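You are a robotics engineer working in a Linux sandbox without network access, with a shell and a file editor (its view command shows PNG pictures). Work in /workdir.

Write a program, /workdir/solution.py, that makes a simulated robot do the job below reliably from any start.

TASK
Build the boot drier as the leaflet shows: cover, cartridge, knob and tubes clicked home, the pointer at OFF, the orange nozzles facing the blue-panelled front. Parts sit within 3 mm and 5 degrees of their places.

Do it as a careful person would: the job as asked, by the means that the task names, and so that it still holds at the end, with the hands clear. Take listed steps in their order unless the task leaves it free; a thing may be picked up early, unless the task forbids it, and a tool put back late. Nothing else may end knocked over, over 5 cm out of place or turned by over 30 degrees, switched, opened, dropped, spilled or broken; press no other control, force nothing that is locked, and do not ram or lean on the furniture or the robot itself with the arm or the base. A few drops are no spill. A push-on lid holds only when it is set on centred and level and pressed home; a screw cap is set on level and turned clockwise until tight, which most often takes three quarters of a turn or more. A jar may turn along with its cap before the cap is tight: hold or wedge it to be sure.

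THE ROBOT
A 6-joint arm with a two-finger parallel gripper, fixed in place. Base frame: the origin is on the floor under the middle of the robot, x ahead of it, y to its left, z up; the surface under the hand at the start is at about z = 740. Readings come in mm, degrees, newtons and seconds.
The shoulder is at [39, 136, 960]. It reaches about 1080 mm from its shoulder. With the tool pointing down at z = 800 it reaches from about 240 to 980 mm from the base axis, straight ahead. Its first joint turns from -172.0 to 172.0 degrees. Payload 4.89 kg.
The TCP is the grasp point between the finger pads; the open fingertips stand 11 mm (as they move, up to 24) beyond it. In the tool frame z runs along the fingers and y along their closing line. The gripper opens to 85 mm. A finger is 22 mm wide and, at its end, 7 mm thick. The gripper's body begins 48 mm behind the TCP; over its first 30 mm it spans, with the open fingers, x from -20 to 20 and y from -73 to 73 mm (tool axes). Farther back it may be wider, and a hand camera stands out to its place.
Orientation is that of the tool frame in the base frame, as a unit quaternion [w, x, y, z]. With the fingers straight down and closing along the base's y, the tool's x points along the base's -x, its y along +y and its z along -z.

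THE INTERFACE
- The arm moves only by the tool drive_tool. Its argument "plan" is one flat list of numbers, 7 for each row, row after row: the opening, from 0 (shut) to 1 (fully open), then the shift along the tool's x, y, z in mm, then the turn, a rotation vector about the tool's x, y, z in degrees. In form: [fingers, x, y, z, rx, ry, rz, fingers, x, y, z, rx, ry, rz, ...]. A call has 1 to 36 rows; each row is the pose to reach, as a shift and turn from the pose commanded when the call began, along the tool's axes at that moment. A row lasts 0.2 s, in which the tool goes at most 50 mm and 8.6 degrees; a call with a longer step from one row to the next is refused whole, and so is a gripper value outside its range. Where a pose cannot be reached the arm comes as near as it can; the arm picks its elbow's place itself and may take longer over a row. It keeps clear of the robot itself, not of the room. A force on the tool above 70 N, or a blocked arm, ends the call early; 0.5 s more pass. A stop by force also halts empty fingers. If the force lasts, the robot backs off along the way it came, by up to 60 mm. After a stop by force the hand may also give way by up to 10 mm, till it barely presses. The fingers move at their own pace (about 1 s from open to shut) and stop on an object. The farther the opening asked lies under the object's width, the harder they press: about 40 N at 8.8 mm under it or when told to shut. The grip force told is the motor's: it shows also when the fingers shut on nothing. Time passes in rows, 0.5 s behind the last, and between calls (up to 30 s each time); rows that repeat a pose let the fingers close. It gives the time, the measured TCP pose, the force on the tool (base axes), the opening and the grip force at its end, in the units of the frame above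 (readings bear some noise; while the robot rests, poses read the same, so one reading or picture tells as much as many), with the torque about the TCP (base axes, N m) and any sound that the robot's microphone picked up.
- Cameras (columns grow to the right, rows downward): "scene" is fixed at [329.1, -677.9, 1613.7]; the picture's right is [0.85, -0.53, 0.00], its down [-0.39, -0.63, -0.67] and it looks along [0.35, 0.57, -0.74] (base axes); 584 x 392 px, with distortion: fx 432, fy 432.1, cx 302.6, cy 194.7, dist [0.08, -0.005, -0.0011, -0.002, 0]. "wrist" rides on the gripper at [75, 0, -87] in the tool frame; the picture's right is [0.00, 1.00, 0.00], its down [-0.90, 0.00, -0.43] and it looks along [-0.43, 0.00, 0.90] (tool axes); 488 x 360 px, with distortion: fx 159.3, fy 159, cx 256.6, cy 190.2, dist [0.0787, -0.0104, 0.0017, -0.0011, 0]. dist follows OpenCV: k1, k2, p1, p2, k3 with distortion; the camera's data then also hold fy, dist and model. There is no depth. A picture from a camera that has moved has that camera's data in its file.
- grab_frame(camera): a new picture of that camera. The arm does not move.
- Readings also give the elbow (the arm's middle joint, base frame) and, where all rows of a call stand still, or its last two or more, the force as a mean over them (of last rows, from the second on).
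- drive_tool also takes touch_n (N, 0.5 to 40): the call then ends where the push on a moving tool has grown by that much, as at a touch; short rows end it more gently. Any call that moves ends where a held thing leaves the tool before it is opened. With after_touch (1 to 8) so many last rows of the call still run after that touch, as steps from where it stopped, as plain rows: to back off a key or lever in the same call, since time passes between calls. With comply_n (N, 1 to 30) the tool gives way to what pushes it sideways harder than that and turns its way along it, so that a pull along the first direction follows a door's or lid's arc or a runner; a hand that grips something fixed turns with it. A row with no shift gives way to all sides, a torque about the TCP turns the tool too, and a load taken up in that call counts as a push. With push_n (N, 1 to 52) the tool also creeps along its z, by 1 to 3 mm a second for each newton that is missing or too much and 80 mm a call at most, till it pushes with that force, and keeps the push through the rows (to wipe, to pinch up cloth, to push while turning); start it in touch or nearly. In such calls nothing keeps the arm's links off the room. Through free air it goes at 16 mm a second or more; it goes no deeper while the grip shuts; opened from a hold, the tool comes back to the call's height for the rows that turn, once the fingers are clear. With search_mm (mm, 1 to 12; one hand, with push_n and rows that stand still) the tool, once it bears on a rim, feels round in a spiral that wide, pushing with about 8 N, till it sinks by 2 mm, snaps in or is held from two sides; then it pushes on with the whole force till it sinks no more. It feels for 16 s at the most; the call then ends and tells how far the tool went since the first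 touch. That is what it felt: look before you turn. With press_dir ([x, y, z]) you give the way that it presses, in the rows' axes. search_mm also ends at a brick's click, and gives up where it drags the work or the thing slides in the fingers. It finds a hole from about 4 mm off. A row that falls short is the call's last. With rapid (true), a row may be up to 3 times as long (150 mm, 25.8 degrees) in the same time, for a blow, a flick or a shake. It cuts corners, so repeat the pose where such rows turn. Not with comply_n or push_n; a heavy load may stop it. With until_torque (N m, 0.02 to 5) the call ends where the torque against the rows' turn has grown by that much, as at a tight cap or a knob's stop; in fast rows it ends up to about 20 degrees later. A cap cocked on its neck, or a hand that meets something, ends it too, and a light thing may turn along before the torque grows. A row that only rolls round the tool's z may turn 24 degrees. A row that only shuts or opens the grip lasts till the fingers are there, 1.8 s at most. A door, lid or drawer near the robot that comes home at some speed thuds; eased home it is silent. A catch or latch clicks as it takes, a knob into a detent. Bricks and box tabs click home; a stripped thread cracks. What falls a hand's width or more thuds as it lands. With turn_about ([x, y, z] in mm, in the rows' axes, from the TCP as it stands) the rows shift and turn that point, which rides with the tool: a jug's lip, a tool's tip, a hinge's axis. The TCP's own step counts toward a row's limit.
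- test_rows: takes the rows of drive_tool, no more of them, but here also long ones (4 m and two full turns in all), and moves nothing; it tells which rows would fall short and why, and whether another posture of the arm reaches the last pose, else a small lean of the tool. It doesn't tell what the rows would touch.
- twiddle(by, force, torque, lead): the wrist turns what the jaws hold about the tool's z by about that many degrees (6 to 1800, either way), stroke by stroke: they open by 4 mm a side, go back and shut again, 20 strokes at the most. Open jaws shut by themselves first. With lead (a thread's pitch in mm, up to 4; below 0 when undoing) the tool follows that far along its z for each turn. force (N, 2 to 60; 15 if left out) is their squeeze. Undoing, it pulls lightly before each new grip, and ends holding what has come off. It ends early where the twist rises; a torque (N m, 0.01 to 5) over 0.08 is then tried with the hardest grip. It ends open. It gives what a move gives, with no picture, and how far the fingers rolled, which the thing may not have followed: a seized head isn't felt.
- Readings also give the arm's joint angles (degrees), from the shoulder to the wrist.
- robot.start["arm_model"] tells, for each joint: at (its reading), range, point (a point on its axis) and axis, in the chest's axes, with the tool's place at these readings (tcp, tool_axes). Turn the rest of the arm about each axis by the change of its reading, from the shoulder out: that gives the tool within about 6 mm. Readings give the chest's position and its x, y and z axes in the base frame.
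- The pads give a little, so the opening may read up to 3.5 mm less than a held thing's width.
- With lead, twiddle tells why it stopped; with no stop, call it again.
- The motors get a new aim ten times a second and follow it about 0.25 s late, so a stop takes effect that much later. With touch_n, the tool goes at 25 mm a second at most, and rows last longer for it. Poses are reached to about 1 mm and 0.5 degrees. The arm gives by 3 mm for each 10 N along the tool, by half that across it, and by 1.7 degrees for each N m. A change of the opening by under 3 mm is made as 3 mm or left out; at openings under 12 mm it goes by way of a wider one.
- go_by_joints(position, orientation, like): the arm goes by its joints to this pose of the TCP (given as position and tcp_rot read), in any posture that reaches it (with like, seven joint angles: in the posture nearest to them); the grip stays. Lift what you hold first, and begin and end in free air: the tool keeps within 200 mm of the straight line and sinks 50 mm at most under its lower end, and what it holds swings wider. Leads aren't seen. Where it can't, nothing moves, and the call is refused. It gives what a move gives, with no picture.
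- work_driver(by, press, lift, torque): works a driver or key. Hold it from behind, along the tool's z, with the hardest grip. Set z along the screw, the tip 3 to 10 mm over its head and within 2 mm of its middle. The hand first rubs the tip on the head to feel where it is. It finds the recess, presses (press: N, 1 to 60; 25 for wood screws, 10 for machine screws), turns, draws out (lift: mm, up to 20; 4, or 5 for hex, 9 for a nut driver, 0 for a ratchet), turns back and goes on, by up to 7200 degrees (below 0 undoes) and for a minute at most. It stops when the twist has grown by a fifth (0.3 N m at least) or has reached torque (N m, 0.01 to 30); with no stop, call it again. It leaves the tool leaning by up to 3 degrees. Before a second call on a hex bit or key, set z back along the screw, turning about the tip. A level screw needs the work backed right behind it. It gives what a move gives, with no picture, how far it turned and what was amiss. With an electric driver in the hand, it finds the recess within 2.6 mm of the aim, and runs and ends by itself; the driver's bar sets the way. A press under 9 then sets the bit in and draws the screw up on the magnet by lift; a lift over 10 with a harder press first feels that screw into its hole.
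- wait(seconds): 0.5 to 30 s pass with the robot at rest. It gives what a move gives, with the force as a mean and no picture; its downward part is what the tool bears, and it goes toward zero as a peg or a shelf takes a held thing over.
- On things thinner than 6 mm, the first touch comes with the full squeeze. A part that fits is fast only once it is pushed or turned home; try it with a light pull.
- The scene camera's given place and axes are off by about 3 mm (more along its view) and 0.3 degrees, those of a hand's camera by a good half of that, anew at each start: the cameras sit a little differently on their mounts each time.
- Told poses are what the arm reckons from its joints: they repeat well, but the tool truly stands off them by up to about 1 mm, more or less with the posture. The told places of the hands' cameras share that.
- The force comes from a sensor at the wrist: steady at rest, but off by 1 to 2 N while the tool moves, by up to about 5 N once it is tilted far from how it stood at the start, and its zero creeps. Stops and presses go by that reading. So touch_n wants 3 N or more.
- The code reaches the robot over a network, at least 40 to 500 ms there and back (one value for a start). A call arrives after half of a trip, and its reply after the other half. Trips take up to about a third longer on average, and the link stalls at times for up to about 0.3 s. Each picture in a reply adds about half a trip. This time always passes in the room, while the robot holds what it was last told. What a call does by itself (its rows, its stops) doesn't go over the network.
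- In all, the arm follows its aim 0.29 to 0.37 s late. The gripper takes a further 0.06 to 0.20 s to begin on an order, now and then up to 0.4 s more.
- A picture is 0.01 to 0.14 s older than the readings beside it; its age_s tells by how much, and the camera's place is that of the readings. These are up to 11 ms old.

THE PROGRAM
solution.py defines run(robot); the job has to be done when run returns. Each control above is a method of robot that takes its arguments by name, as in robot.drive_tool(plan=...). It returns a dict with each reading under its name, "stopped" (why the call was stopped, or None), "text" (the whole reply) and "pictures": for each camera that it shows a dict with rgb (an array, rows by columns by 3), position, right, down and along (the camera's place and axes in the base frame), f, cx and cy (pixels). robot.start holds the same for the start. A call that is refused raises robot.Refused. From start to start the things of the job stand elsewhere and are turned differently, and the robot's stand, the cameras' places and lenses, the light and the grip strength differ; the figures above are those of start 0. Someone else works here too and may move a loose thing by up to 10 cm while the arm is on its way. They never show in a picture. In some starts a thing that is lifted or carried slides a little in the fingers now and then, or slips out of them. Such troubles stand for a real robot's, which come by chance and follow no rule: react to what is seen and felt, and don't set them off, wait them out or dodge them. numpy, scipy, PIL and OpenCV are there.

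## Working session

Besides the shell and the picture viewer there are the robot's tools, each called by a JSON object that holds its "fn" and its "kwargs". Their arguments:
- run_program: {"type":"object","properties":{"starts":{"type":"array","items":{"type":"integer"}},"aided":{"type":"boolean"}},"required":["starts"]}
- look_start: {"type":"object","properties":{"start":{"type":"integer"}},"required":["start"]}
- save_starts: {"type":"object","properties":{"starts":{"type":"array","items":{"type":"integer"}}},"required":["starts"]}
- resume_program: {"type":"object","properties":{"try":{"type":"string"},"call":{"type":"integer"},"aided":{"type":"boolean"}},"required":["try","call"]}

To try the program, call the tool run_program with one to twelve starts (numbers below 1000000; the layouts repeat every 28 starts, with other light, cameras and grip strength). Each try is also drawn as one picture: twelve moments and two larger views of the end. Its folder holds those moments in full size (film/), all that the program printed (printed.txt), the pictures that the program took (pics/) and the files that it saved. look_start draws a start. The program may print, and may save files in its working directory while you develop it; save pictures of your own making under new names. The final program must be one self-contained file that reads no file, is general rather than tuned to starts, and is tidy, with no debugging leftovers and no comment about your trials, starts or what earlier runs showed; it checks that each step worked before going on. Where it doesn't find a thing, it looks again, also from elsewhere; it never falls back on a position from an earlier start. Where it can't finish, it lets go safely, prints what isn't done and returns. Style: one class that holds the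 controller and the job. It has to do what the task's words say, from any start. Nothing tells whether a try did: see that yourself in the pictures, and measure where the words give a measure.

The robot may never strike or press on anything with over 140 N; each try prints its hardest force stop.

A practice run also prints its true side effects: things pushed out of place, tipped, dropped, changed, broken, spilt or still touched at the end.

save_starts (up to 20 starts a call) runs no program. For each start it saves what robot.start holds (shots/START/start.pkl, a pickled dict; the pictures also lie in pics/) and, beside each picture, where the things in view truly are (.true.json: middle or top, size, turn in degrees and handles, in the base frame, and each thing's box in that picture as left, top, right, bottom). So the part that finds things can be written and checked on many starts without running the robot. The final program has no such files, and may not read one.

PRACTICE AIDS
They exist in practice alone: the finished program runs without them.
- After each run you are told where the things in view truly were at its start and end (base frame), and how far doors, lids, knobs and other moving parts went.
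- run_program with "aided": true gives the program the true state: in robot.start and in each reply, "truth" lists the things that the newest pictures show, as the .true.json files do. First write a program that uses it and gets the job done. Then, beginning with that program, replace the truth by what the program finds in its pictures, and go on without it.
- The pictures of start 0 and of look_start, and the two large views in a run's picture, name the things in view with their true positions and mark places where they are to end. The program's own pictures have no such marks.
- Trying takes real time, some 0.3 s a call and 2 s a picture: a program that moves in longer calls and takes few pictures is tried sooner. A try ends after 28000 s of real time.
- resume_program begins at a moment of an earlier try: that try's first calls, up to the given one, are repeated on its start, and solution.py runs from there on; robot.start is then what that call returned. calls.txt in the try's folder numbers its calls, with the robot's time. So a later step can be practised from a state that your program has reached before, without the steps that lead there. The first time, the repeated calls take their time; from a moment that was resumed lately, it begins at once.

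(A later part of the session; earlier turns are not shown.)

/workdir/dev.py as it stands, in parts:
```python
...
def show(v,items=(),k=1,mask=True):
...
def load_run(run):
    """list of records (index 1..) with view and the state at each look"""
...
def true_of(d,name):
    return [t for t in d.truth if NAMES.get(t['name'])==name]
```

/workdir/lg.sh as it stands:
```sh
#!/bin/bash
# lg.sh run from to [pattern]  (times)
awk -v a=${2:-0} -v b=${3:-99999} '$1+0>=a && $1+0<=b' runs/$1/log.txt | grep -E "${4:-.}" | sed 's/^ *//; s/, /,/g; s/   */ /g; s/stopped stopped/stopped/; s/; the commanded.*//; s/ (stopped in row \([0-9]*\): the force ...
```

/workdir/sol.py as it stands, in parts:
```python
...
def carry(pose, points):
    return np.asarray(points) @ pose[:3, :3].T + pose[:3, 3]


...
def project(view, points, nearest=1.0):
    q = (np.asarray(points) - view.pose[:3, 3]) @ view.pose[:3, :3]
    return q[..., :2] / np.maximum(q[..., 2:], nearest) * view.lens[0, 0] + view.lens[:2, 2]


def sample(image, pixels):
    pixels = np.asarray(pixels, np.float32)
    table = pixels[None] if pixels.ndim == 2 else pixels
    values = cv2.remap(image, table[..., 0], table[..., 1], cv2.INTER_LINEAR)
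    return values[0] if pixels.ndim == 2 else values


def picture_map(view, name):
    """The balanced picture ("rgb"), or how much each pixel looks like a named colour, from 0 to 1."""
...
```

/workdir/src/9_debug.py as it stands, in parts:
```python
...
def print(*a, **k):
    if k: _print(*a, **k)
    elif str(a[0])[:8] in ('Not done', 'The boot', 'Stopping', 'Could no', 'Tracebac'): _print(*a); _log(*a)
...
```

```bash
cd /workdir && grep -E "TROUBLE|stopped|REVIEW|STOPOVER" runs/015_start18/log.txt | cut -c1-150 | head -70; grep -c STEP runs/015_start*/log.txt
```

```text
 159.7 c54 TROUBLE the fingers did not close on the cover
 284.2 c97    stopped stopped in row 6: it sank and bears again, or is held from two sides; the commanded pose i
 287.6 c99 TROUBLE the cartridge did not find its seat
 307.6 c106    stopped stopped in row 6: it sank and bears again, or is held from two sides; the commanded pose i
 311.0 c108 TROUBLE the cartridge did not find its seat
 338.6 c115    stopped stopped in row 6: it sank and bears again, or is held from two sides; the commanded pose i
 376.9 c133    stopped stopped in row 6: the force on the tool passed its limit at 70 N (the readings are from af
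 413.5 c146    stopped stopped in row 8: the held thing left the tool; the commanded pose is now the measured one
 415.4 c147 TROUBLE the knob slipped out of the fingers
 465.8 c164    stopped stopped in row 4: the held thing left the tool; the commanded pose is now the measured one
 467.7 c165 TROUBLE the knob slipped out of the fingers
 539.7 c189    stopped stopped in row 6: it sank and bears again, or is held from two sides; the commanded pose i
 682.2 c248    stopped stopped in row 3: the held thing left the tool; the commanded pose is now the measured one
 831.9 c305    stopped stopped in row 11: the held thing left the tool; the commanded pose is now the measured on
 833.8 c306 TROUBLE the short tube slipped out of the fingers
 892.1 c334 plan short tube tcp [12.1, -3.2, 12.0] w38 lean 21 effort 503 joints [-20.0, 48.0, 76.0, 19.0, -9.0, -37.0] STOPOVER 4.7s
 925.2 c337 TROUBLE the short tube is not where it was
 990.0 c366 plan short tube tcp [12.1, -3.2, 34.0] w38 lean 28 effort 504 joints [-17.0, 49.0, 73.0, 24.0, -14.0, -42.0] STOPOVER 4.9s
1024.6 c369 TROUBLE the short tube is not where it was
1121.3 c407 plan short tube tcp [12.1, 3.2, 12.0] w38 lean 17 effort 502 joints [-21.0, 47.0, 79.0, 16.0, -6.0, -35.0] STOPOVER 4.1s
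1173.4 c419 TROUBLE the fingers did not close on the short tube
1202.9 c430 plan short tube tcp [3.1, 11.7, 8.8] w38 lean 51 effort 10 joints [-67.0, 29.0, 98.0, 35.0, 40.0, -34.0] STOPOVER 5.0s
1231.9 c435 TROUBLE the short tube is not where it was
1252.3 c445 plan short tube tcp [-7.7, 4.4, 25.2] w38 lean 45 effort 9 joints [-10.0, 51.0, 68.0, 37.0, -28.0, 33.0] STOPOVER 4.8s
1278.0 c449 TROUBLE the short tube is not where it was
1376.0 c486 plan short tube tcp [11.7, -3.1, 8.8] w38 lean 26 effort 267 joints [-25.0, 51.0, 71.0, 25.0, 5.0, -30.0] STOPOVER 4.5s
1404.6 c490 TROUBLE the short tube is not where it was
1470.4 c519 plan short tube tcp [10.5, -6.0, 8.8] w38 lean 28 effort 222 joints [-25.0, 52.0, 68.0, 28.0, 4.0, -32.0] STOPOVER 4.6s
1506.9 c524 TROUBLE the short tube is not where it was
1729.7 c604 plan short tube tcp [-6.0, -10.5, 55.8] w38 lean 36 effort 506 joints [-77.0, 9.0, 149.0, 34.0, -12.0, -22.0] STOPOVER 4.2s
1765.3 c609 TROUBLE the short tube is not where it was
1867.3 c648 TROUBLE there is no room to take the short tube
1898.4 c658 plan short tube tcp [10.5, -6.0, 8.8] w38 lean 26 effort 504 joints [-25.0, 51.0, 70.0, 26.0, 4.0, -31.0] STOPOVER 4.4s
2078.9 c708    stopped stopped in row 6: it sank and bears again, or is held from two sides; the commanded pose i
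2175.2 c748 REVIEW [np.float64(0.64), np.float64(0.12), np.float64(0.08), np.float64(0.86), np.float64(0.6), np.float64(0.65), np.float64(0.79), np.fl
runs/015_start1/log.txt:13
runs/015_start12/log.txt:14
runs/015_start18/log.txt:28
runs/015_start20/log.txt:14
runs/015_start22/log.txt:15
runs/015_start3/log.txt:16
runs/015_start5/log.txt:14
runs/015_start9/log.txt:13
```

```bash
cd /workdir && W=175 ./lg.sh 015_start18 140 200; echo ...; W=175 ./lg.sh 015_start18 340 560; echo ...;  W=200 ./lg.sh 015_start18 790 1000
```

```text
147.2 c49 inspect p15 cover [0.89,0.47,0.88,0.9,0.54,0.89,0.93] moved [0.2,0.2,-0.2] err [1.5,-0.6,0.7] yaw 0.3 tilt 0.1/0
159.7 c54 TROUBLE the fingers did not close on the cover
159.7 c54 STEP 1 cover 1
174.5 c62 stock [('cover',[518.0,16.0,763.0],0)]
174.5 c62 plan cover tcp [-1.7,0.0,27.8] w58 lean 10 effort 6 joints [-21.0,19.0,134.0,-2.0,10.0,-100.0] direct 0.5s
194.5 c65 inspect p19 cover [0.86,0.37,0.86,0.86,0.42,0.85,0.88] moved [0.0,-0.2,-0.1] err [1.1,-0.4,0.7] yaw -0.0 tilt 0.0/0
...
340.2 c116 push 10 ['search_mm'] aside 0.9 above 4.1 tilt 1.5 twist 0.0 lean 1 [-0.4,2.9,0.3] w 31.6
344.2 c118 push 28 ['comply_n'] aside 0.6 above 1.9 tilt 1.7 twist 0.0 lean 2 [3.1,0.0,3.0] w 31.6
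349.5 c121 unit p26 [0.75] moved [0.2,0.1,-0.1] 0.06 err [0.6,-0.5,0.4] yaw 0.1 tilt 0.0/0
349.5 c121 seat p26 [0.8,0.8] aside 0.9 above 2.2 tilt 0.6 twist 0.0 err [1.6,-0.5,-2.4] yaw -18.9 tilt 0.6/3
358.0 c124 lower z 891.5 -> z 881.2 [-0.5,-0.2,1.5]
362.0 c126 push 50 ['comply_n'] z 880.8 [0.9,-2.2,5.8] w 0.0
366.6 c129 unit p27 [0.75] moved [0.0,0.3,-0.2] -0.02 err [0.7,-0.2,0.2] yaw 0.0 tilt 0.0/0
366.6 c129 seat p27 [0.84,0.82] aside 0.5 above 0.2 tilt 0.3 twist 0.0 err [1.2,-1.2,-4.6] yaw -17.2 tilt 0.4/3
374.9 c132 lower z 889.6 -> z 881.6 [0.5,-0.4,2.5]
376.9 c133 heard snap
376.9 c133 stopped in row 6: the force on the tool passed its limit at 70 N (the readings are from af
378.5 c134 push 50 ['comply_n'] z 876.4 [0.1,0.2,0.0] w 0.0
383.4 c137 unit p28 [0.75] moved [0.3,-0.2,-0.1] 0.05 err [0.9,-0.4,0.1] yaw 0.1 tilt 0.0/0
383.4 c137 seat p28 [0.83] aside 0.6 above -0.1 tilt 0.4 twist 0.0 CLICKED err [1.7,0.2,0.0] yaw -16.4 tilt 0.4/0
383.4 c137 STEP 3 knob 0
383.4 c137 plan knob tcp [-0.0,0.0,32.8] w36 lean 0 effort 1 joints [-59.0,38.0,95.0,0.0,0.0,-136.0] direct 1.6s
398.9 c141 inspect p29 knob [0.84,0.41,0.83,0.85,0.42,0.82,0.8] moved [0.7,-0.3,-0.1] err [2.1,-0.5,0.1] yaw -4.5 tilt 0.0/0
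413.5 c146 heard thud
413.5 c146 stopped in row 8: the held thing left the tool
415.4 c147 TROUBLE the knob slipped out of the fingers
415.4 c147 STEP 3 knob 1
431.6 c155 stock [('knob',[510.0,-483.0,758.0],0)]
431.6 c155 plan knob tcp [-0.0,0.0,32.8] w36 lean 0 effort 1 joints [-59.0,38.0,96.0,-0.0,0.0,-129.0] direct 1.5s
452.4 c159 inspect p33 knob [0.83,0.39,0.81,0.82,0.4,0.78,0.78] moved [1.0,0.0,-0.1] err [2.6,-1.0,0.2] yaw -3.9 tilt 0.0/0
465.8 c164 stopped in row 4: the held thing left the tool
467.7 c165 TROUBLE the knob slipped out of the fingers
467.7 c165 STEP 3 knob 2
483.1 c173 stock [('knob',[510.0,-483.0,758.0],0)]
483.1 c173 plan knob tcp [-0.0,-0.0,32.8] w36 lean 0 effort 1 joints [-59.0,38.0,95.0,-0.0,0.0,-107.0] direct 1.5s
502.3 c176 inspect p37 knob [0.85,0.4,0.82,0.84,0.42,0.82,0.8] moved [0.7,0.1,-0.1] err [2.0,-0.0,0.2] yaw -1.8 tilt 0.0/0
527.4 c184 held p38 [0.8,0.81,0.79,0.8] w 35.2 change [-2.0,0.8,0.3] [-0.0,-0.0,-0.2] err [1.6,-0.5,0.4] yaw -2.0 tilt 0.1/0
527.4 c184 unit p38 [0.91] moved [-0.0,0.1,0.0] 0.01 err [0.4,-0.2,0.9] yaw 0.0 tilt 0.0/0
535.8 c188 lower aside 0.7 above 18.5 tilt 0.3 twist 0.2 lean 0 -> aside 0.4 above 10.4 tilt 0.3 twist 0.0 lean 0 [0.0,-0.6,0.2]
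539.7 c189 stopped in row 6: it sank and bears again,or is held from two sides
541.3 c190 push 10 ['search_mm'] aside 0.3 above 2.1 tilt 0.2 twist 0.0 lean 0 [-0.2,-0.3,0.7] w 35.2
545.3 c192 push 28 ['comply_n'] aside 0.5 above 1.1 tilt 0.5 twist 0.0 lean 0 [1.7,-2.4,2.6] w 35.2
549.7 c195 unit p39 [0.87] moved [-0.0,-0.1,0.0] 0.05 err [0.4,-0.3,1.0] yaw 0.1 tilt 0.0/0
549.7 c195 seat p39 [0.51,0.51] aside 0.2 above 0.2 tilt 0.2 twist 1.0 err [1.2,-0.2,-0.5] yaw -2.0 tilt 0.2/0
558.8 c198 lower z 862.9 -> z 851.6 [0.5,-0.3,1.1]
...
795.1 c293 lower aside 0.3 above 22.9 tilt 0.4 twist 0.1 lean 0 -> aside 0.2 above 1.3 tilt 0.4 twist 0.1 lean 0 [0.7,-0.7,1.3]
799.8 c296 unit p55 [0.73] moved [0.0,-0.1,-0.0] -0.05 err [0.2,-1.0,0.5] yaw -0.0 tilt 0.0/0
799.8 c296 seat p55 [0.66,0.66] aside 0.2 above 1.0 tilt 0.2 twist 0.4 err [0.6,-0.9,1.5] yaw 0.4 tilt 0.2/0
799.8 c296 STEP 8 short tube 0
799.8 c296 plan short tube tcp [-2.1,-0.6,71.3] w38 lean 10 effort 1 joints [-18.0,28.0,110.0,-9.0,5.0,27.0] direct 1.8s
817.0 c300 inspect p56 short tube [0.55,0.41,0.55,0.43,0.43,0.36,0.55] moved [3.7,-4.2,0.0] err [1.5,-0.5,0.9] yaw 83.9 tilt 0.0/0
831.9 c305 heard thud
831.9 c305 stopped in row 11: the held thing left the tool
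833.8 c306 TROUBLE the short tube slipped out of the fingers
833.8 c306 STEP 8 short tube 1
856.4 c316 stock []
892.1 c334 stock [('short tube',[691.0,-111.0,761.0],80)]
892.1 c334 plan short tube tcp [12.1,-3.2,12.0] w38 lean 21 effort 503 joints [-20.0,48.0,76.0,19.0,-9.0,-37.0] STOPOVER 4.7s
925.2 c337 inspect p68 short tube [0.49,0.34,0.24,0.55,0.43,0.27,0.35] moved [0.0,0.0,0.0] err [1.7,0.8,-1.1] yaw -17.2 tilt 80.2/97
925.2 c337 TROUBLE the short tube is not where it was
925.2 c337 STEP 8 short tube 2
952.1 c347 stock []
990.0 c366 stock [('short tube',[690.0,-111.0,761.0],80)]
990.0 c366 plan short tube tcp [12.1,-3.2,34.0] w38 lean 28 effort 504 joints [-17.0,49.0,73.0,24.0,-14.0,-42.0] STOPOVER 4.9s
```

```bash
cd /workdir && cat t18.py; cat t22.py; sed -n 125,136p runs/015_start18/calls.txt | cut -c1-260
```

```text
from sol import *; from dev import *
import sys
g=load_run(sys.argv[1]); out=[]
for i in map(int,sys.argv[2:]):
    d=g(i); p=d.tool@d.held.in_hand
    out.append(crop(d.view,[(d.held.kind.features,p)],carry(d.tool,[0,0,10]),70,3))
while len(out)%3: out.append(out[0]*0)
cv2.imwrite('tmp/a.png',np.vstack([np.hstack(out[i:i+3]) for i in range(0,len(out),3)]))
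from sol import *; from dev import *
import re,sys
K={k.name:k for k in (FILTER,COVER,CARTRIDGE,KNOB,CAP,LONG_TUBE,SHORT_TUBE,NOZZLE)}
out=[]
for run in sys.argv[2:]:
  g=load_run(run)
  for l in open(f'runs/{run}/log.txt'):
    m=re.search(r'inspect p(\d+) ([a-z ]+) \[',l)
    if not m or not re.search(sys.argv[1],m.group(2)): continue
    d=g(int(m.group(1))); k=K[m.group(2)]
    part=min([p for p in d.loose if p.kind is k],key=lambda p:np.linalg.norm(p.pose[:3,3]-d.tool[:3,3]))
    B=[s for p in d.loose if p is not part for s in placed(p.kind.solids,p.pose)]
    f=fit_part([d.view],k,part.pose,k.middle,(3,3,.2,.1,.1,5),blockers=B)
    e=find_edges(d.view,k.features[0],f.pose,2,B)
    print(run[-3:],m.group(1),k.name,round(f.score,2),'w',e.weight.mean().round(2),'off',np.percentile(e.offset,(10,50,90)).round(1),'in',e.inside.mean().round(2),'out',e.outside.mean().round(2),round(f.marks,2))
    if len(out)<8:
        I=show(d.view,[(k.features,f.pose)],4,False)
        for u in e.found: cv2.circle(I,tuple(np.round(u*4+1.5).astype(int)),1,(0,255,255),-1)
        c=project(d.view,carry(f.pose,k.middle))*4; h=320 if k is CARTRIDGE else 640
        out.append(cv2.resize(cv2.getRectSubPix(I,(h,h),(float(c[0]),float(c[1]))),(320,320),interpolation=cv2.INTER_AREA))
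while len(out)%4: out.append(out[0]*0)
cv2.imwrite('tmp/a.png',np.vstack([np.hstack(out[i:i+4]) for i in range(0,len(out),4)]))
125 360.3 s drive_tool
126 362.0 s drive_tool
127 363.9 s drive_tool
128 366.6 s drive_tool
129 367.1 s grab_frame
130 369.9 s drive_tool
131 372.7 s drive_tool
132 374.9 s drive_tool
133 376.9 s drive_tool
134 378.5 s drive_tool
135 380.7 s drive_tool
136 383.4 s drive_tool
```

```bash
cd /workdir && cat > t30.py <<'EOF'
from sol import *; from dev import *
import sys
g=load_run(sys.argv[1]); out=[]
for i in map(int,sys.argv[2:]):
    d=g(i); I=show(d.view,d.things,1,False); cv2.putText(I,str(i),(5,20),0,.6,(0,0,255),2); out.append(I)
while len(out)%2: out.append(out[0]*0)
cv2.imwrite('tmp/a.png',np.vstack([np.hstack(out[i:i+2]) for i in range(0,len(out),2)]))
EOF
python3 t30.py 015_start18 56 57 58 68; W=200 ./lg.sh 015_start18 1000 2210 'inspect|stock|plan|held|REV' | cut -c1-200
```

```text
1024.6 c369 inspect p80 short tube [0.49,0.35,0.31,0.53,0.44,0.3,0.31] moved [0.0,0.0,0.0] err [1.2,1.1,-1.4] yaw -14.1 tilt 80.4/97
1051.8 c379 stock []
1088.7 c397 stock []
1121.3 c407 stock [('short tube',[690.0,-112.0,759.0],80)]
1121.3 c407 plan short tube tcp [12.1,3.2,12.0] w38 lean 17 effort 502 joints [-21.0,47.0,79.0,16.0,-6.0,-35.0] STOPOVER 4.1s
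1147.5 c411 inspect p95 short tube [0.38,0.29,0.23,0.47,0.37,0.28,0.47] moved [0.2,-0.4,2.0] err [1.7,-0.2,-1.1] yaw 124.0 tilt 97.0/97
1147.5 c411 plan short tube tcp [-9.9,0.0,66.7] w38 lean 45 effort 66 joints [-29.0,59.0,58.0,43.0,15.0,-23.0] direct 4.8s
1162.6 c415 inspect p96 short tube [0.45,0.36,0.27,0.34,0.25,0.24,0.41] moved [-0.1,-0.3,-0.8] err [1.6,-0.4,-1.9] yaw 137.8 tilt 96.4/97
1202.9 c430 stock [('short tube',[520.0,-349.0,854.0],155)]
1202.9 c430 plan short tube tcp [3.1,11.7,8.8] w38 lean 51 effort 10 joints [-67.0,29.0,98.0,35.0,40.0,-34.0] STOPOVER 5.0s
1231.9 c435 inspect p100 short tube [0.3,0.14,0.29,0.18,0.2] moved [0.0,0.0,0.0] err [-205.1,116.9,61.6] yaw 48.4 tilt 155.1/0
1252.3 c445 stock [('short tube',[674.0,-90.0,785.0],180)]
1252.3 c445 plan short tube tcp [-7.7,4.4,25.2] w38 lean 45 effort 9 joints [-10.0,51.0,68.0,37.0,-28.0,33.0] STOPOVER 4.8s
1278.0 c449 inspect p104 short tube [0.18,0.17,0.16,0.18,0.19,0.15,0.08] moved [0.0,0.0,0.0] err [-15.2,21.9,22.9] yaw 147.5 tilt 180.0/97
1304.3 c459 stock []
1341.2 c477 stock []
1376.0 c486 stock [('short tube',[691.0,-111.0,759.0],81)]
1376.0 c486 plan short tube tcp [11.7,-3.1,8.8] w38 lean 26 effort 267 joints [-25.0,51.0,71.0,25.0,5.0,-30.0] STOPOVER 4.5s
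1404.6 c490 inspect p119 short tube [0.45,0.29,0.29,0.53,0.47,0.33,0.33] moved [0.0,0.0,0.0] err [2.4,0.6,-2.8] yaw -21.4 tilt 80.7/97
1431.5 c500 stock []
1470.4 c519 stock [('short tube',[690.0,-111.0,762.0],79)]
1470.4 c519 plan short tube tcp [10.5,-6.0,8.8] w38 lean 28 effort 222 joints [-25.0,52.0,68.0,28.0,4.0,-32.0] STOPOVER 4.6s
1506.9 c524 inspect p131 short tube [0.47,0.34,0.28,0.53,0.43,0.32,0.3] moved [0.0,0.0,0.0] err [0.8,1.1,-0.1] yaw -14.3 tilt 79.4/97
1538.3 c535 stock []
1575.6 c553 stock []
1617.1 c564 stock []
1617.1 c564 plan short tube tcp [-3.1,-5.4,69.8] w38 lean 30 effort 5 joints [-53.0,57.0,55.0,12.0,28.0,-66.0] direct 1.2s
1640.7 c568 inspect p146 short tube [0.77,0.52,0.73,0.62,0.59,0.43,0.85] moved [0.7,-1.6,-0.1] err [1.7,-0.6,0.8] yaw 90.3 tilt 0.0/0
1679.5 c578 held p147 [0.85,0.85,0.83,0.85] w 37.6 change [0.9,-0.4,0.5] [0.0,0.0,0.1] err [0.8,0.2,1.1] yaw 94.9 tilt 0.4/1
1729.7 c604 stock [('short tube',[173.0,-150.0,749.0],77)]
1729.7 c604 plan short tube tcp [-6.0,-10.5,55.8] w38 lean 36 effort 506 joints [-77.0,9.0,149.0,34.0,-12.0,-22.0] STOPOVER 4.2s
1765.3 c609 inspect p157 short tube [0.23,0.19,0.23,0.18,0.16] moved [0.0,0.0,0.0] err [-341.5,-11.6,-101.1] yaw -103.6 tilt 77.0/0
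1786.0 c618 stock []
1822.7 c636 stock []
1867.3 c648 stock [('short tube',[661.0,-90.0,774.0],55)]
1898.4 c658 stock [('short tube',[691.0,-112.0,758.0],81)]
1898.4 c658 plan short tube tcp [10.5,-6.0,8.8] w38 lean 26 effort 504 joints [-25.0,51.0,70.0,26.0,4.0,-31.0] STOPOVER 4.4s
1925.8 c662 inspect p175 short tube [0.39,0.3,0.27,0.51,0.44,0.32,0.47] moved [-0.5,-0.2,2.3] err [1.4,-0.4,-2.1] yaw -179.5 tilt 90.0/97
1925.8 c662 plan short tube tcp [-9.4,-5.4,65.3] w38 lean 33 effort 56 joints [-24.0,54.0,64.0,33.0,3.0,-33.0] direct 4.3s
1938.7 c666 inspect p176 short tube [0.48,0.44,0.35,0.37,0.29,0.26,0.46] moved [-0.3,-0.3,0.0] err [1.1,-0.7,-2.1] yaw -179.1 tilt 90.0/97
1969.8 c674 held p177 [0.62,0.63,0.62,0.86] w 37.6 change [-1.9,0.4,2.6] [-0.0,7.3,-0.2] err [1.7,-2.0,0.7] yaw -125.2 tilt 7.4/7
1972.5 c676 held p178 [0.87,0.87,0.87,0.87] w 37.6 change [0.4,0.3,0.4] [-0.0,0.0,-0.3] err [2.3,-1.1,0.8] yaw -125.8 tilt 0.3/0
2018.3 c692 plan cap tcp [5.2,3.0,39.5] w41 lean 30 effort 6 joints [-24.0,51.0,72.0,15.0,-26.0,59.0] direct 0.9s
2037.9 c696 inspect p181 cap [0.85,0.84,0.44,0.77,0.32,0.26,0.87] moved [0.3,-0.2,-0.0] err [1.4,-0.9,1.3] yaw -94.0 tilt 0.0/0
2063.6 c704 held p182 [0.96,0.96,0.95,0.96] w 40.8 change [0.5,-0.3,0.8] [0.0,-0.0,-0.0] err [0.3,-0.4,0.6] yaw -94.6 tilt 0.4/0
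2078.9 c708 stopped in row 6: it sank and bears again,or is held from two sides
2085.0 c712 plan cap tcp [-1.1,-1.8,40.9] w41 lean 10 effort 1 joints [-74.0,34.0,102.0,7.0,7.0,135.0] direct 1.4s
2106.2 c717 inspect p184 cap [0.91,0.9,0.42,0.77,0.31,0.25,0.85] moved [-0.3,-0.3,-0.0] err [1.3,-0.9,1.3] yaw -142.6 tilt 0.0/0
2128.7 c725 held p185 [0.72,0.74,0.7,0.72] w 40.4 change [0.4,-1.0,0.1] [-0.0,-0.0,0.1] err [0.7,-1.4,0.8] yaw -142.2 tilt 0.0/0
2175.2 c748 REVIEW [np.float64(0.64),np.float64(0.12),np.float64(0.08),np.float64(0.86),np.float64(0.6),np.float64(0.65),np.float64(0.79),np.float64(0.81)] ['nozzle']
2180.9 c750 plan nozzle tcp [-0.0,-0.0,45.1] w41 lean 0 effort 2 joints [-44.0,25.0,84.0,0.0,0.0,49.0] direct 0.2s
```

View /workdir/tmp/a.png

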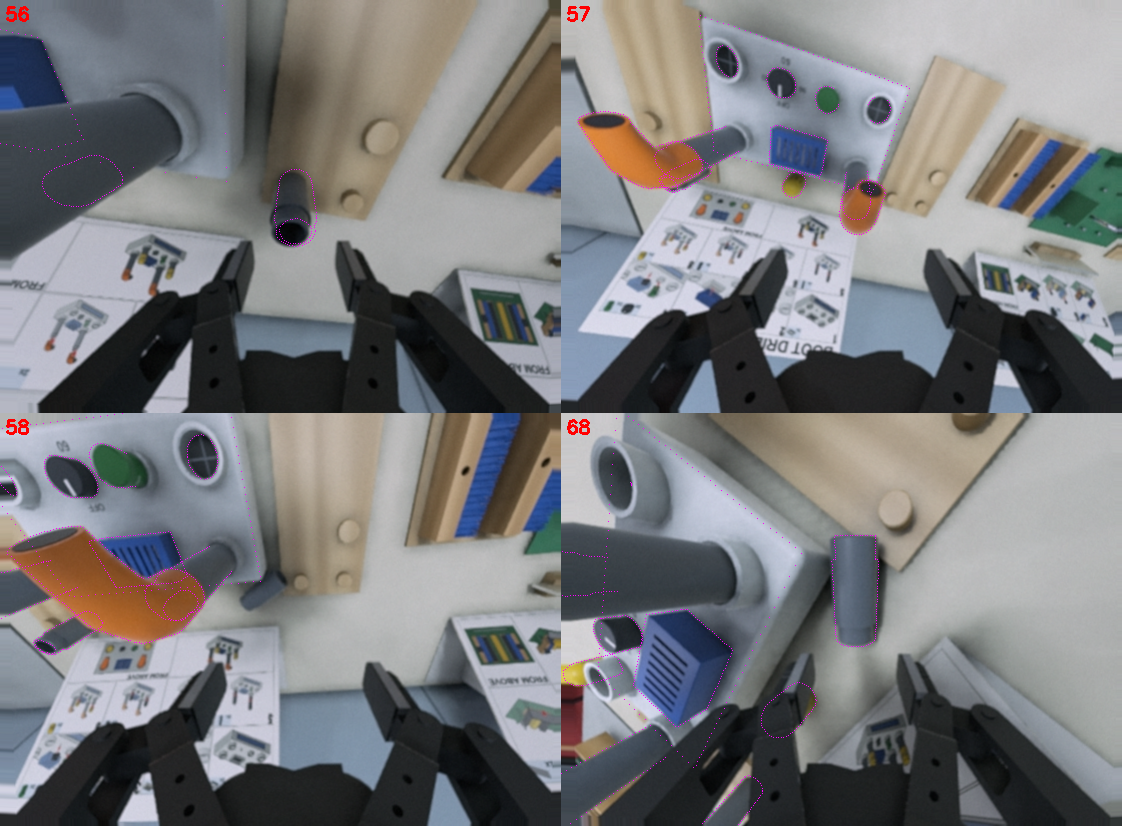

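```bash
cd /workdir && grep -E "TROUBLE" runs/014_*/log.txt runs/015_*/log.txt | grep -v "did not find its seat" | sed 's/runs.//; s/.log.txt:/ /' | awk '{r=$1; $1="";$2="";$3="";$4=""; c[r" "$0]++} END{for(k in c) print c[k], k}' | sort -k2 | cut -c1-120; grep -h REVIEW runs/015_*/log.txt | sed 's/np.float64//g' | cut -c1-150
```

```text
3 014_start0     the blower unit was not where it had been
1 014_start1     a move was cut short (stopped in row 12: the force on the tool passed its limit at 91 N (the readings a
1 014_start1     a move was cut short (stopped in row 1: the force on the tool changed by as much as was asked; the comm
5 014_start1     a move was cut short (stopped in row 2: the force on the tool changed by as much as was asked; the comm
1 014_start1     a move was cut short (stopped in row 9: the force on the tool changed by as much as was asked; the comm
2 014_start1     the blower unit was not where it had been
1 014_start1     the knob slipped out of the fingers
1 014_start1     the nozzle does not stand in its seat
2 014_start1     the nozzle is not where it was
1 014_start1     there is no room to take the knob
11 014_start18     no long tube is to be seen
1 014_start18     the long tube does not stand in its seat
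1 014_start22     a move was cut short (stopped in row 10: the force on the tool changed by as much as was asked; the co
2 014_start22     a move was cut short (stopped in row 9: the force on the tool changed by as much as was asked; the com
9 014_start22     the cartridge is not where it was
4 014_start3     a move was cut short (stopped in row 10: the force on the tool changed by as much as was asked; the com
8 014_start3     a move was cut short (stopped in row 9: the force on the tool changed by as much as was asked; the comm
1 015_start18     the fingers did not close on the cover
1 015_start18     the fingers did not close on the short tube
2 015_start18     the knob slipped out of the fingers
7 015_start18     the short tube is not where it was
1 015_start18     the short tube slipped out of the fingers
1 015_start18     there is no room to take the short tube
1 015_start20     the cartridge does not stand in its seat
1 015_start22     the blower unit was not where it had been
1 015_start22     the nozzle is not where it was
2 015_start3     the cover slipped out of the fingers
 846.8 c326 REVIEW [(0.71), (0.15), (0.13), (0.91), (0.68), (0.67), (0.85), (0.81)] []
2175.2 c748 REVIEW [(0.64), (0.12), (0.08), (0.86), (0.6), (0.65), (0.79), (0.81)] ['nozzle']
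 807.8 c331 REVIEW [(0.63), (0.22), (0.07), (0.84), (0.55), (0.63), (0.75), (0.73)] []
 901.9 c371 REVIEW [(0.7), (0.17), (0.19), (0.87), (0.64), (0.71), (0.8), (0.87)] []
 861.3 c317 REVIEW [(0.67), (0.15), (0.13), (0.79), (0.8), (0.69), (0.88), (0.72)] []
 738.4 c305 REVIEW [(0.66), (0.12), (0.12), (0.8), (0.77), (0.63), (0.83), (0.74)] []
```

```bash
cd /workdir && cat > t31.py <<'EOF'
from sol import *; from dev import *
g=load_run('015_start18')
for i in (56,58,68,80,95):
    d=g(i); v=d.view
    L=np.log(cv2.GaussianBlur(picture_map(v,'rgb'),(0,0),.8))
    def col(p):
        c=sample(L,project(v,np.array(p,float).reshape(-1,3))); return np.c_[c[:,0]-c[:,1],c[:,2]-c[:,1],c[:,1]].round(2).tolist()
    t=min(true_of(d,'short tube'),key=lambda t:abs(t['centre'][0]-690)+abs(t['centre'][1]+111))
    print(i,t['centre'],t['tilt'],col([np.array(t['centre'])+[a,b,8] for a,b in((0,0),(8,0),(0,8),(-8,-8))]))
    print('   deck',col(carry(d.unit,[(0,0,66),(140,0,66)])),'side',col(carry(d.unit,[(0,93,30),(150,0,30),(-150,0,30),(0,-93,30)])),'foot',col(carry(d.unit,[(0,105,0),(162,0,0),(-162,0,0),(0,-105,0)])))
EOF
python3 t31.py; W=180 ./lg.sh 015_start3 100 315 'STEP|TROUBLE|stock|inspect|held|heard'
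```

```text
56 [679.0, -43.0, 792.0] 0 [[-0.10999999940395355, 0.12999999523162842, -1.4500000476837158], [-0.12999999523162842, 0.10999999940395355, -1.3300000429153442], [-0.10000000149011612, 0.09000000357627869, -1.3799999952316284], [-0.10000000149011612, 0.09000000357627869, -1.2999999523162842]]
   deck [[0.0, 0.0, 0.0], [0.0, 0.0, 0.0]] side [[-0.10999999940395355, 0.07999999821186066, -1.0700000524520874], [0.0, 0.0, 0.0], [-0.029999999329447746, -0.0, -0.6100000143051147], [0.0, 0.0, 0.0]] foot [[-0.09000000357627869, 0.09000000357627869, -1.149999976158142], [0.0, 0.0, 0.0], [-0.03999999910593033, -0.019999999552965164, -0.8899999856948853], [0.0, 0.0, 0.0]]
58 [689.0, -112.0, 762.0] 97 [[-0.11999999731779099, 0.15000000596046448, -0.9200000166893005], [-0.12999999523162842, 0.14000000059604645, -0.8999999761581421], [-0.11999999731779099, 0.15000000596046448, -0.9300000071525574], [-0.12999999523162842, 0.14000000059604645, -1.2100000381469727]]
   deck [[-0.07000000029802322, 0.10000000149011612, -0.3499999940395355], [-0.009999999776482582, 0.07000000029802322, 0.07999999821186066]] side [[0.5099999904632568, -0.5299999713897705, -0.9300000071525574], [-0.029999999329447746, 0.07999999821186066, 0.03999999910593033], [-0.029999999329447746, 0.009999999776482582, -0.36000001430511475], [-0.05000000074505806, 0.07999999821186066, -0.12999999523162842]] foot [[0.5299999713897705, -0.6899999976158142, -0.8799999952316284], [-0.019999999552965164, 0.07000000029802322, -0.029999999329447746], [-0.03999999910593033, -0.019999999552965164, -0.4699999988079071], [-0.03999999910593033, 0.07999999821186066, -0.10000000149011612]]
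68 [689.0, -112.0, 762.0] 97 [[-0.12999999523162842, 0.14000000059604645, -0.5400000214576721], [-0.11999999731779099, 0.1599999964237213, -0.6700000166893005], [-0.12999999523162842, 0.15000000596046448, -0.6299999952316284], [-0.12999999523162842, 0.14000000059604645, -0.6800000071525574]]
   deck [[-0.18000000715255737, 0.3700000047683716, -0.5799999833106995], [0.019999999552965164, 0.019999999552965164, 0.05000000074505806]] side [[-0.029999999329447746, -0.05000000074505806, -0.6399999856948853], [-0.3100000023841858, 0.5099999904632568, -0.7200000286102295], [-0.03999999910593033, 0.009999999776482582, -0.25999999046325684], [-0.11999999731779099, 0.09000000357627869, -1.090000033378601]] foot [[-0.10000000149011612, 0.07999999821186066, -1.3799999952316284], [-0.27000001072883606, 0.4099999964237213, -1.0], [-0.03999999910593033, -0.009999999776482582, -0.28999999165534973], [-0.11999999731779099, 0.07999999821186066, -1.059999942779541]]
80 [689.0, -112.0, 762.0] 97 [[-0.11999999731779099, 0.15000000596046448, -0.6100000143051147], [-0.12999999523162842, 0.14000000059604645, -0.699999988079071], [-0.11999999731779099, 0.1599999964237213, -0.6800000071525574], [-0.10999999940395355, 0.14000000059604645, -0.6000000238418579]]
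   deck [[-0.4399999976158142, 0.5799999833106995, -1.409999966621399], [-0.009999999776482582, 0.05000000074505806, 0.07999999821186066]] side [[-0.019999999552965164, -0.05999999865889549, -0.5799999833106995], [-0.36000001430511475, 0.5299999713897705, -0.6700000166893005], [-0.03999999910593033, 0.019999999552965164, -0.38999998569488525], [-0.11999999731779099, 0.09000000357627869, -1.0199999809265137]] foot [[-0.05000000074505806, 0.07000000029802322, -0.6000000238418579], [-0.23999999463558197, 0.38999998569488525, -1.0299999713897705], [-0.029999999329447746, -0.019999999552965164, -0.4399999976158142], [-0.10999999940395355, 0.10999999940395355, -0.9599999785423279]]
95 [689.0, -112.0, 762.0] 97 [[-0.11999999731779099, 0.15000000596046448, -0.6100000143051147], [-0.14000000059604645, 0.14000000059604645, -0.7099999785423279], [-0.14000000059604645, 0.15000000596046448, -0.699999988079071], [-0.11999999731779099, 0.15000000596046448, -0.7900000214576721]]
   deck [[-0.17000000178813934, 0.3799999952316284, -0.5699999928474426], [0.009999999776482582, 0.03999999910593033, 0.009999999776482582]] side [[-0.029999999329447746, -0.05000000074505806, -0.6700000166893005], [-0.5, 0.6600000262260437, -1.5099999904632568], [-0.029999999329447746, 0.019999999552965164, -0.27000001072883606], [-0.12999999523162842, 0.07000000029802322, -1.190000057220459]] foot [[-0.07000000029802322, 0.029999999329447746, -1.3300000429153442], [-0.3100000023841858, 0.44999998807907104, -1.0700000524520874], [-0.03999999910593033, -0.019999999552965164, -0.3400000035762787], [-0.10999999940395355, 0.07999999821186066, -1.1699999570846558]]
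103.2 c38 held p13 [0.8,0.8,0.75,0.8] w 43.9 change [-0.0,1.3,-1.6] [0.0,-0.1,-0.2] err [1.4,1.1,0.5] yaw 179.9 tilt 0.2/0
110.7 c42 stopped in row 6: it sank and bears again,or is held from two sides
115.6 c46 STEP 1 cover 0
127.2 c50 inspect p15 cover [0.94,0.51,0.94,0.95,0.51,0.94,0.95] moved [-0.0,0.3,-0.1] err [1.5,0.2,-1.1] yaw 0.3 tilt 0.0/0
138.6 c55 stopped in row 5: the held thing left the tool
140.2 c56 TROUBLE the cover slipped out of the fingers
140.2 c56 STEP 1 cover 1
147.5 c63 stock [('cover',[612.0,4.0,761.0],180)]
165.6 c66 inspect p19 cover [0.79,0.43,0.77,0.57,0.37,0.56,0.93] moved [1.4,0.4,0.1] err [2.3,0.8,-0.9] yaw -0.1 tilt 179.9/180
188.3 c74 heard thud
188.3 c74 stopped in row 7: the held thing left the tool
189.8 c75 TROUBLE the cover slipped out of the fingers
189.8 c75 STEP 1 cover 2
201.2 c83 stock [('cover',[489.0,7.0,756.0],178)]
220.2 c86 inspect p23 cover [0.75,0.54,0.51,0.49,0.39,0.41,0.8] moved [-0.1,-0.3,0.7] err [1.6,0.8,-1.6] yaw 179.9 tilt 177.1/174
247.2 c94 held p24 [0.85,0.89,0.89,0.9] w 58.1 change [-1.3,0.2,3.1] [-0.0,0.4,0.6] err [-0.0,1.2,-1.9] yaw -157.9 tilt 89.4/88
254.2 c99 inspect p25 cover [0.95,0.94,0.46,0.61,0.6,0.29,0.94] moved [0.9,0.5,1.0] err [0.4,0.9,-1.0] yaw -146.0 tilt 90.0/90
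254.2 c99 STEP 1 cover 3
274.1 c104 inspect p26 cover [0.94,0.75,0.42,0.74,0.53,0.33,0.94] moved [0.4,-1.4,1.9] err [0.8,-0.4,1.0] yaw 28.5 tilt 90.2/90
300.7 c113 held p27 [0.98,0.98,0.98,0.98] w 58.1 change [-1.1,-0.8,1.5] [0.0,-0.2,-0.1] err [1.1,0.5,-0.6] yaw -179.5 tilt 0.6/1
307.2 c116 heard snap
312.2 c120 STEP 2 cartridge 0
```

```bash
cd /workdir && python3 t18.py 015_start20 19 20 21 29 32 33; W=180 ./lg.sh 015_start22 0 2000 'TROUBLE|stock|unit p' | grep -B2 -A2 TROUBLE; W=200 ./lg.sh 015_start18 2170 2300
```

```text
390.4 c156 unit p31 [0.56] moved [-0.0,1.0,0.2] -0.32 err [0.1,1.6,0.4] yaw -0.1 tilt 0.0/0
405.3 c165 unit p32 [0.64] moved [0.2,-0.8,0.0] 0.38 err [0.3,0.8,0.4] yaw 0.2 tilt 0.0/0
418.6 c169 TROUBLE the nozzle is not where it was
436.4 c181 stock [('nozzle',[308.0,769.0,788.0],0)]
467.7 c193 unit p38 [0.65] moved [-0.2,-0.8,-0.1] 0.13 err [0.2,0.0,0.3] yaw 0.4 tilt 0.0/0
--
697.4 c285 unit p52 [0.62] moved [-0.8,0.0,0.0] 0.09 err [0.1,-0.5,0.1] yaw 0.3 tilt 0.0/0
765.5 c310 unit p54 [0.4] moved [7.7,2.8,0.3] 2.79 err [0.9,-0.7,0.4] yaw 0.1 tilt 0.0/0
765.5 c310 TROUBLE the blower unit was not where it had been
781.0 c314 unit p58 [0.54] moved [-0.5,0.1,-0.5] 0.15 err [0.4,-0.6,-0.1] yaw 0.3 tilt 0.0/0
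782.7 c316 unit p59 [0.53] moved [0.3,0.2,-0.0] -0.03 err [0.7,-0.4,-0.1] yaw 0.2 tilt 0.0/0
2175.2 c748 REVIEW [np.float64(0.64),np.float64(0.12),np.float64(0.08),np.float64(0.86),np.float64(0.6),np.float64(0.65),np.float64(0.79),np.float64(0.81)] ['nozzle']
2175.2 c748 STEP 11 nozzle 0
2180.9 c750 unit p191 [0.69] moved [0.2,0.1,-0.8] 0.1 err [0.2,-0.2,0.1] yaw -0.0 tilt 0.0/0
2180.9 c750 seat p191 [0.61,0.6] aside 0.9 above -0.3 tilt 0.4 twist 4.6 err [1.1,-0.4,-0.3] yaw 0.6 tilt 0.4/0
2180.9 c750 plan nozzle tcp [-0.0,-0.0,45.1] w41 lean 0 effort 2 joints [-44.0,25.0,84.0,0.0,0.0,49.0] direct 0.2s
2186.3 c753 unit p192 [0.79] moved [0.0,-0.1,0.0] -0.01 err [0.3,-0.3,0.1] yaw -0.0 tilt 0.0/0
2186.3 c753 seat p192 [0.68,0.68] aside 0.7 above 0.0 tilt 0.9 twist 3.9 err [1.4,-0.2,-0.2] yaw -0.1 tilt 0.9/0
2202.3 c760 unit p193 [0.79] moved [0.1,0.0,-0.2] -0.01 err [0.3,-0.2,-0.2] yaw -0.0 tilt 0.0/0
2202.3 c760 seat p193 [0.67,0.67] aside 0.4 above -0.0 tilt 0.8 twist 0.6 err [1.4,0.1,-0.4] yaw -0.5 tilt 0.8/0
2208.1 c762 The boot drier is built.
2208.1 c762 END 12
```

View /workdir/tmp/a.png

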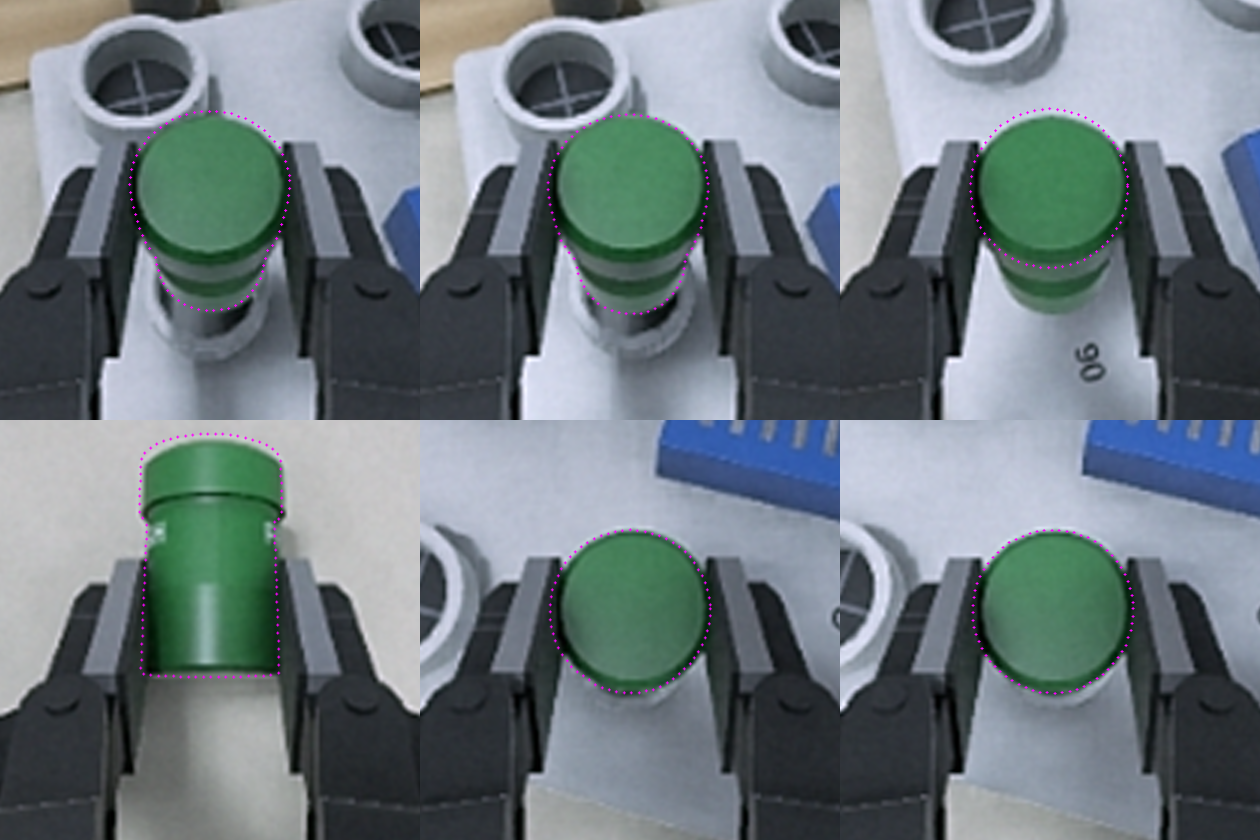

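```bash
cd /workdir && cat t23.py; grep -h " held p" runs/015_*/log.txt | sed 's/, /,/g' | awk '{print $5,$7,$9,$10,$12,$16}' | python3 -c "
import sys,json
for l in sys.stdin:
    a=l.split(); s=json.loads(a[0]); 
    if max(s[2:])>s[0]+.05: print(l.strip())
"
```

```text
# in-hand benchmark: tip error relative to the unit, for first held look of each pick
from sol import *; from dev import *
import re,sys,pickle,os
def cases(runs):
  C=[]
  for run in runs:
    g=load_run(run); last=None
    for l in open(f'runs/{run}/log.txt'):
        if ' plan ' in l: last=None
        m=re.search(r'held p(\d+)',l)
        if not m: continue
        d=g(int(m.group(1)))
        if last is None: last=d.held.in_hand
        d.held.in_hand=last; d.name=run[-3:]+' '+m.group(1); C.append(d)
  return C
def tip_err(d,in_hand,unit):
    k=d.held.kind; P=d.tool@in_hand; prior=d.tool@d.held.in_hand
    T=true_of(d,k.name); U=true_of(d,'unit')
    if not T or not U: return None
    t=min(T,key=lambda t:np.linalg.norm(carry(P,k.middle)-t['centre']))
    mid=k.middle if k is not NOZZLE else np.array([0,-17.7,40])
    tip=np.array(t['centre'])-prior[:3,:3]@mid
    step=STEPS[d.done]; Ut=shift(*U[0]['centre'][:2],740)@turn(Z*U[0]['yaw'])
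    e=(P[:3,3]-tip)-((unit@step.pose)[:3,3]-(Ut@step.pose)[:3,3])
    return np.r_[e@turn(Z*heading(d.tool[:3,1]*1.0)-Z*90)[:3,:3], wrap(heading(P[:,0])-t['yaw']-heading(unit[:,0])+U[0]['yaw']) if k in (KNOB,NOZZLE) else 0]
if __name__=='__main__':
  C=cases(sys.argv[1:]); R=[]
  V={'a':(1.2,.3,3,.5,3,2),'b':(1.2,1,2,.3,.3,2),'c':(1,1,1,.2,.2,1),'d':(.6,1,.6,.2,.2,1)}
  for d in C:
    k=d.held.kind
    if angle_between((d.tool@d.held.in_hand)[:3,2],Z)>30: continue
    B=[s for st in STEPS[:d.done] for s in placed(st.kind.solids,d.unit@st.pose)]+placed(k.solids,d.tool@d.held.in_hand)
    u=fit([d.view],unit_features(STEPS[:d.done]),d.unit,Z*DECK,(2,2,.4,.03,.03,.7),d.unit,blockers=B)
    if u.score<.3: continue
    row=[tip_err(d,d.held.in_hand,u.pose)]; sc=[]
    if row[0] is None: continue
    for n,sl in V.items():
        f=fit_part([d.view],k,d.tool@d.held.in_hand,inverse(d.held.in_hand)[:3,3],sl,axes=d.tool)
        row.append(tip_err(d,inverse(d.tool)@f.pose,u.pose)); sc.append(f.score)
    R.append(row)
    print(d.name,k.name[:6],f'u{u.score:.2f}',' |'.join(' '.join(f'{x:4.1f}' for x in r[:3+(k in(KNOB,NOZZLE))]) for r in [row[0],row[2],row[3]]),np.round(sc,2))
  R=np.array(R); print(np.sqrt((R**2).mean(0)).round(2)); print(np.abs(R).max(0).round(1))
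[0.81,0.83,0.86,0.9] 28.0 [-0.5,-0.2,1.4] [0.0,0.0,0.6] [0.4,-0.0,-1.0] 87.0/86
[0.84,0.86,0.93,0.96] 31.6 [-3.0,-0.4,4.7] [0.0,0.0,0.2] [0.6,-1.4,-3.4] 0.3/1
[0.43,0.43,0.57,0.46] 37.2 [3.5,-0.8,13.4] [-0.0,0.2,-0.0] [-1.6,-4.6,5.1] 0.3/0
[0.66,0.67,0.7,0.77] 37.9 [0.1,-0.2,0.4] [-0.1,0.3,-1.0] [0.1,-2.2,-0.2] 0.4/0
[0.69,0.69,0.69,0.75] 37.9 [0.5,-1.4,-0.7] [0.4,0.1,-2.2] [-0.3,-1.2,1.0] 0.7/1
[0.77,0.79,0.39,0.83] 31.1 [-0.4,0.0,0.5] [0.0,-0.0,-0.4] [0.1,-0.4,-0.5] 0.3/1
[0.79,0.8,0.8,0.86] 31.1 [-0.1,0.1,0.1] [0.0,-0.0,-0.5] [-0.0,-3.4,0.5] 0.4/4
[0.67,0.69,0.69,0.79] 31.1 [-0.7,-0.4,0.8] [0.0,-0.0,-0.7] [-0.3,-2.2,-0.9] 0.9/4
[0.76,0.75,0.76,0.85] 31.1 [0.0,0.3,0.2] [-0.0,-0.0,0.5] [0.6,-2.6,-0.5] 0.4/2
[0.61,0.65,0.3,0.81] 31.4 [2.6,-0.6,0.5] [-0.1,-12.5,-1.5] [0.1,-2.0,0.8] 12.4/17
[0.7,0.7,0.72,0.81] 31.1 [0.4,0.0,1.4] [-0.0,0.1,0.4] [0.7,-0.1,-3.8] 86.8/87
[0.59,0.57,0.64,0.68] 37.2 [0.3,-0.4,-0.4] [-0.1,-0.0,0.1] [0.8,-1.0,1.6] 0.4/0
[0.54,0.56,0.59,0.6] 38.0 [0.0,0.7,0.0] [0.1,0.0,-0.2] [1.3,-0.3,1.0] 0.1/0
[0.62,0.63,0.62,0.86] 37.6 [-1.9,0.4,2.6] [-0.0,7.3,-0.2] [1.7,-2.0,0.7] 7.4/7
[0.6,0.62,0.54,0.71] 32.1 [-0.5,-0.3,-0.5] [-0.0,0.0,-0.5] [-0.7,-0.6,-1.9] 0.7/1
[0.62,0.62,0.57,0.76] 32.1 [-5.0,0.2,3.8] [-0.0,16.7,0.2] [1.7,6.1,-2.8] 16.8/1
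[0.66,0.68,0.78,0.84] 28.0 [-3.6,0.2,5.3] [-0.0,0.0,0.0] [1.0,0.6,-5.8] 87.0/87
[0.88,0.88,0.86,0.95] 31.2 [0.4,0.6,-0.5] [-0.0,-0.0,0.1] [-0.9,-1.2,-0.3] 0.0/0
[0.73,0.75,0.82,0.87] 31.2 [-2.4,-0.2,3.2] [-0.0,0.0,-0.2] [2.7,2.3,-5.6] 0.2/12
[0.6,0.6,0.67,0.69] 37.1 [-1.7,-1.2,2.7] [-0.5,0.3,-0.0] [-0.9,1.5,-2.7] 0.8/1
[0.66,0.65,0.63,0.75] 37.1 [-0.8,-1.4,-1.0] [-0.2,0.2,1.5] [1.3,-0.1,1.5] 0.5/1
[0.75,0.75,0.7,0.81] 41.0 [-0.7,0.9,-1.0] [-0.1,0.0,-1.5] [0.8,0.3,1.2] 0.8/0
[0.73,0.72,0.74,0.86] 41.0 [0.1,-0.2,-0.2] [-0.0,-4.6,-0.5] [0.5,0.1,1.2] 4.6/1
[0.84,0.85,0.9,0.96] 27.7 [-1.1,0.0,1.1] [0.0,0.0,-0.3] [1.1,0.7,-2.7] 87.1/86
[0.51,0.57,0.55,0.57] 38.0 [-0.9,1.7,0.7] [0.5,0.1,-0.2] [1.4,-0.0,-2.5] 0.4/1
[0.75,0.76,0.75,0.9] 27.9 [0.7,-0.1,-0.2] [-0.0,6.4,0.6] [-0.0,0.5,2.3] 6.3/0
```

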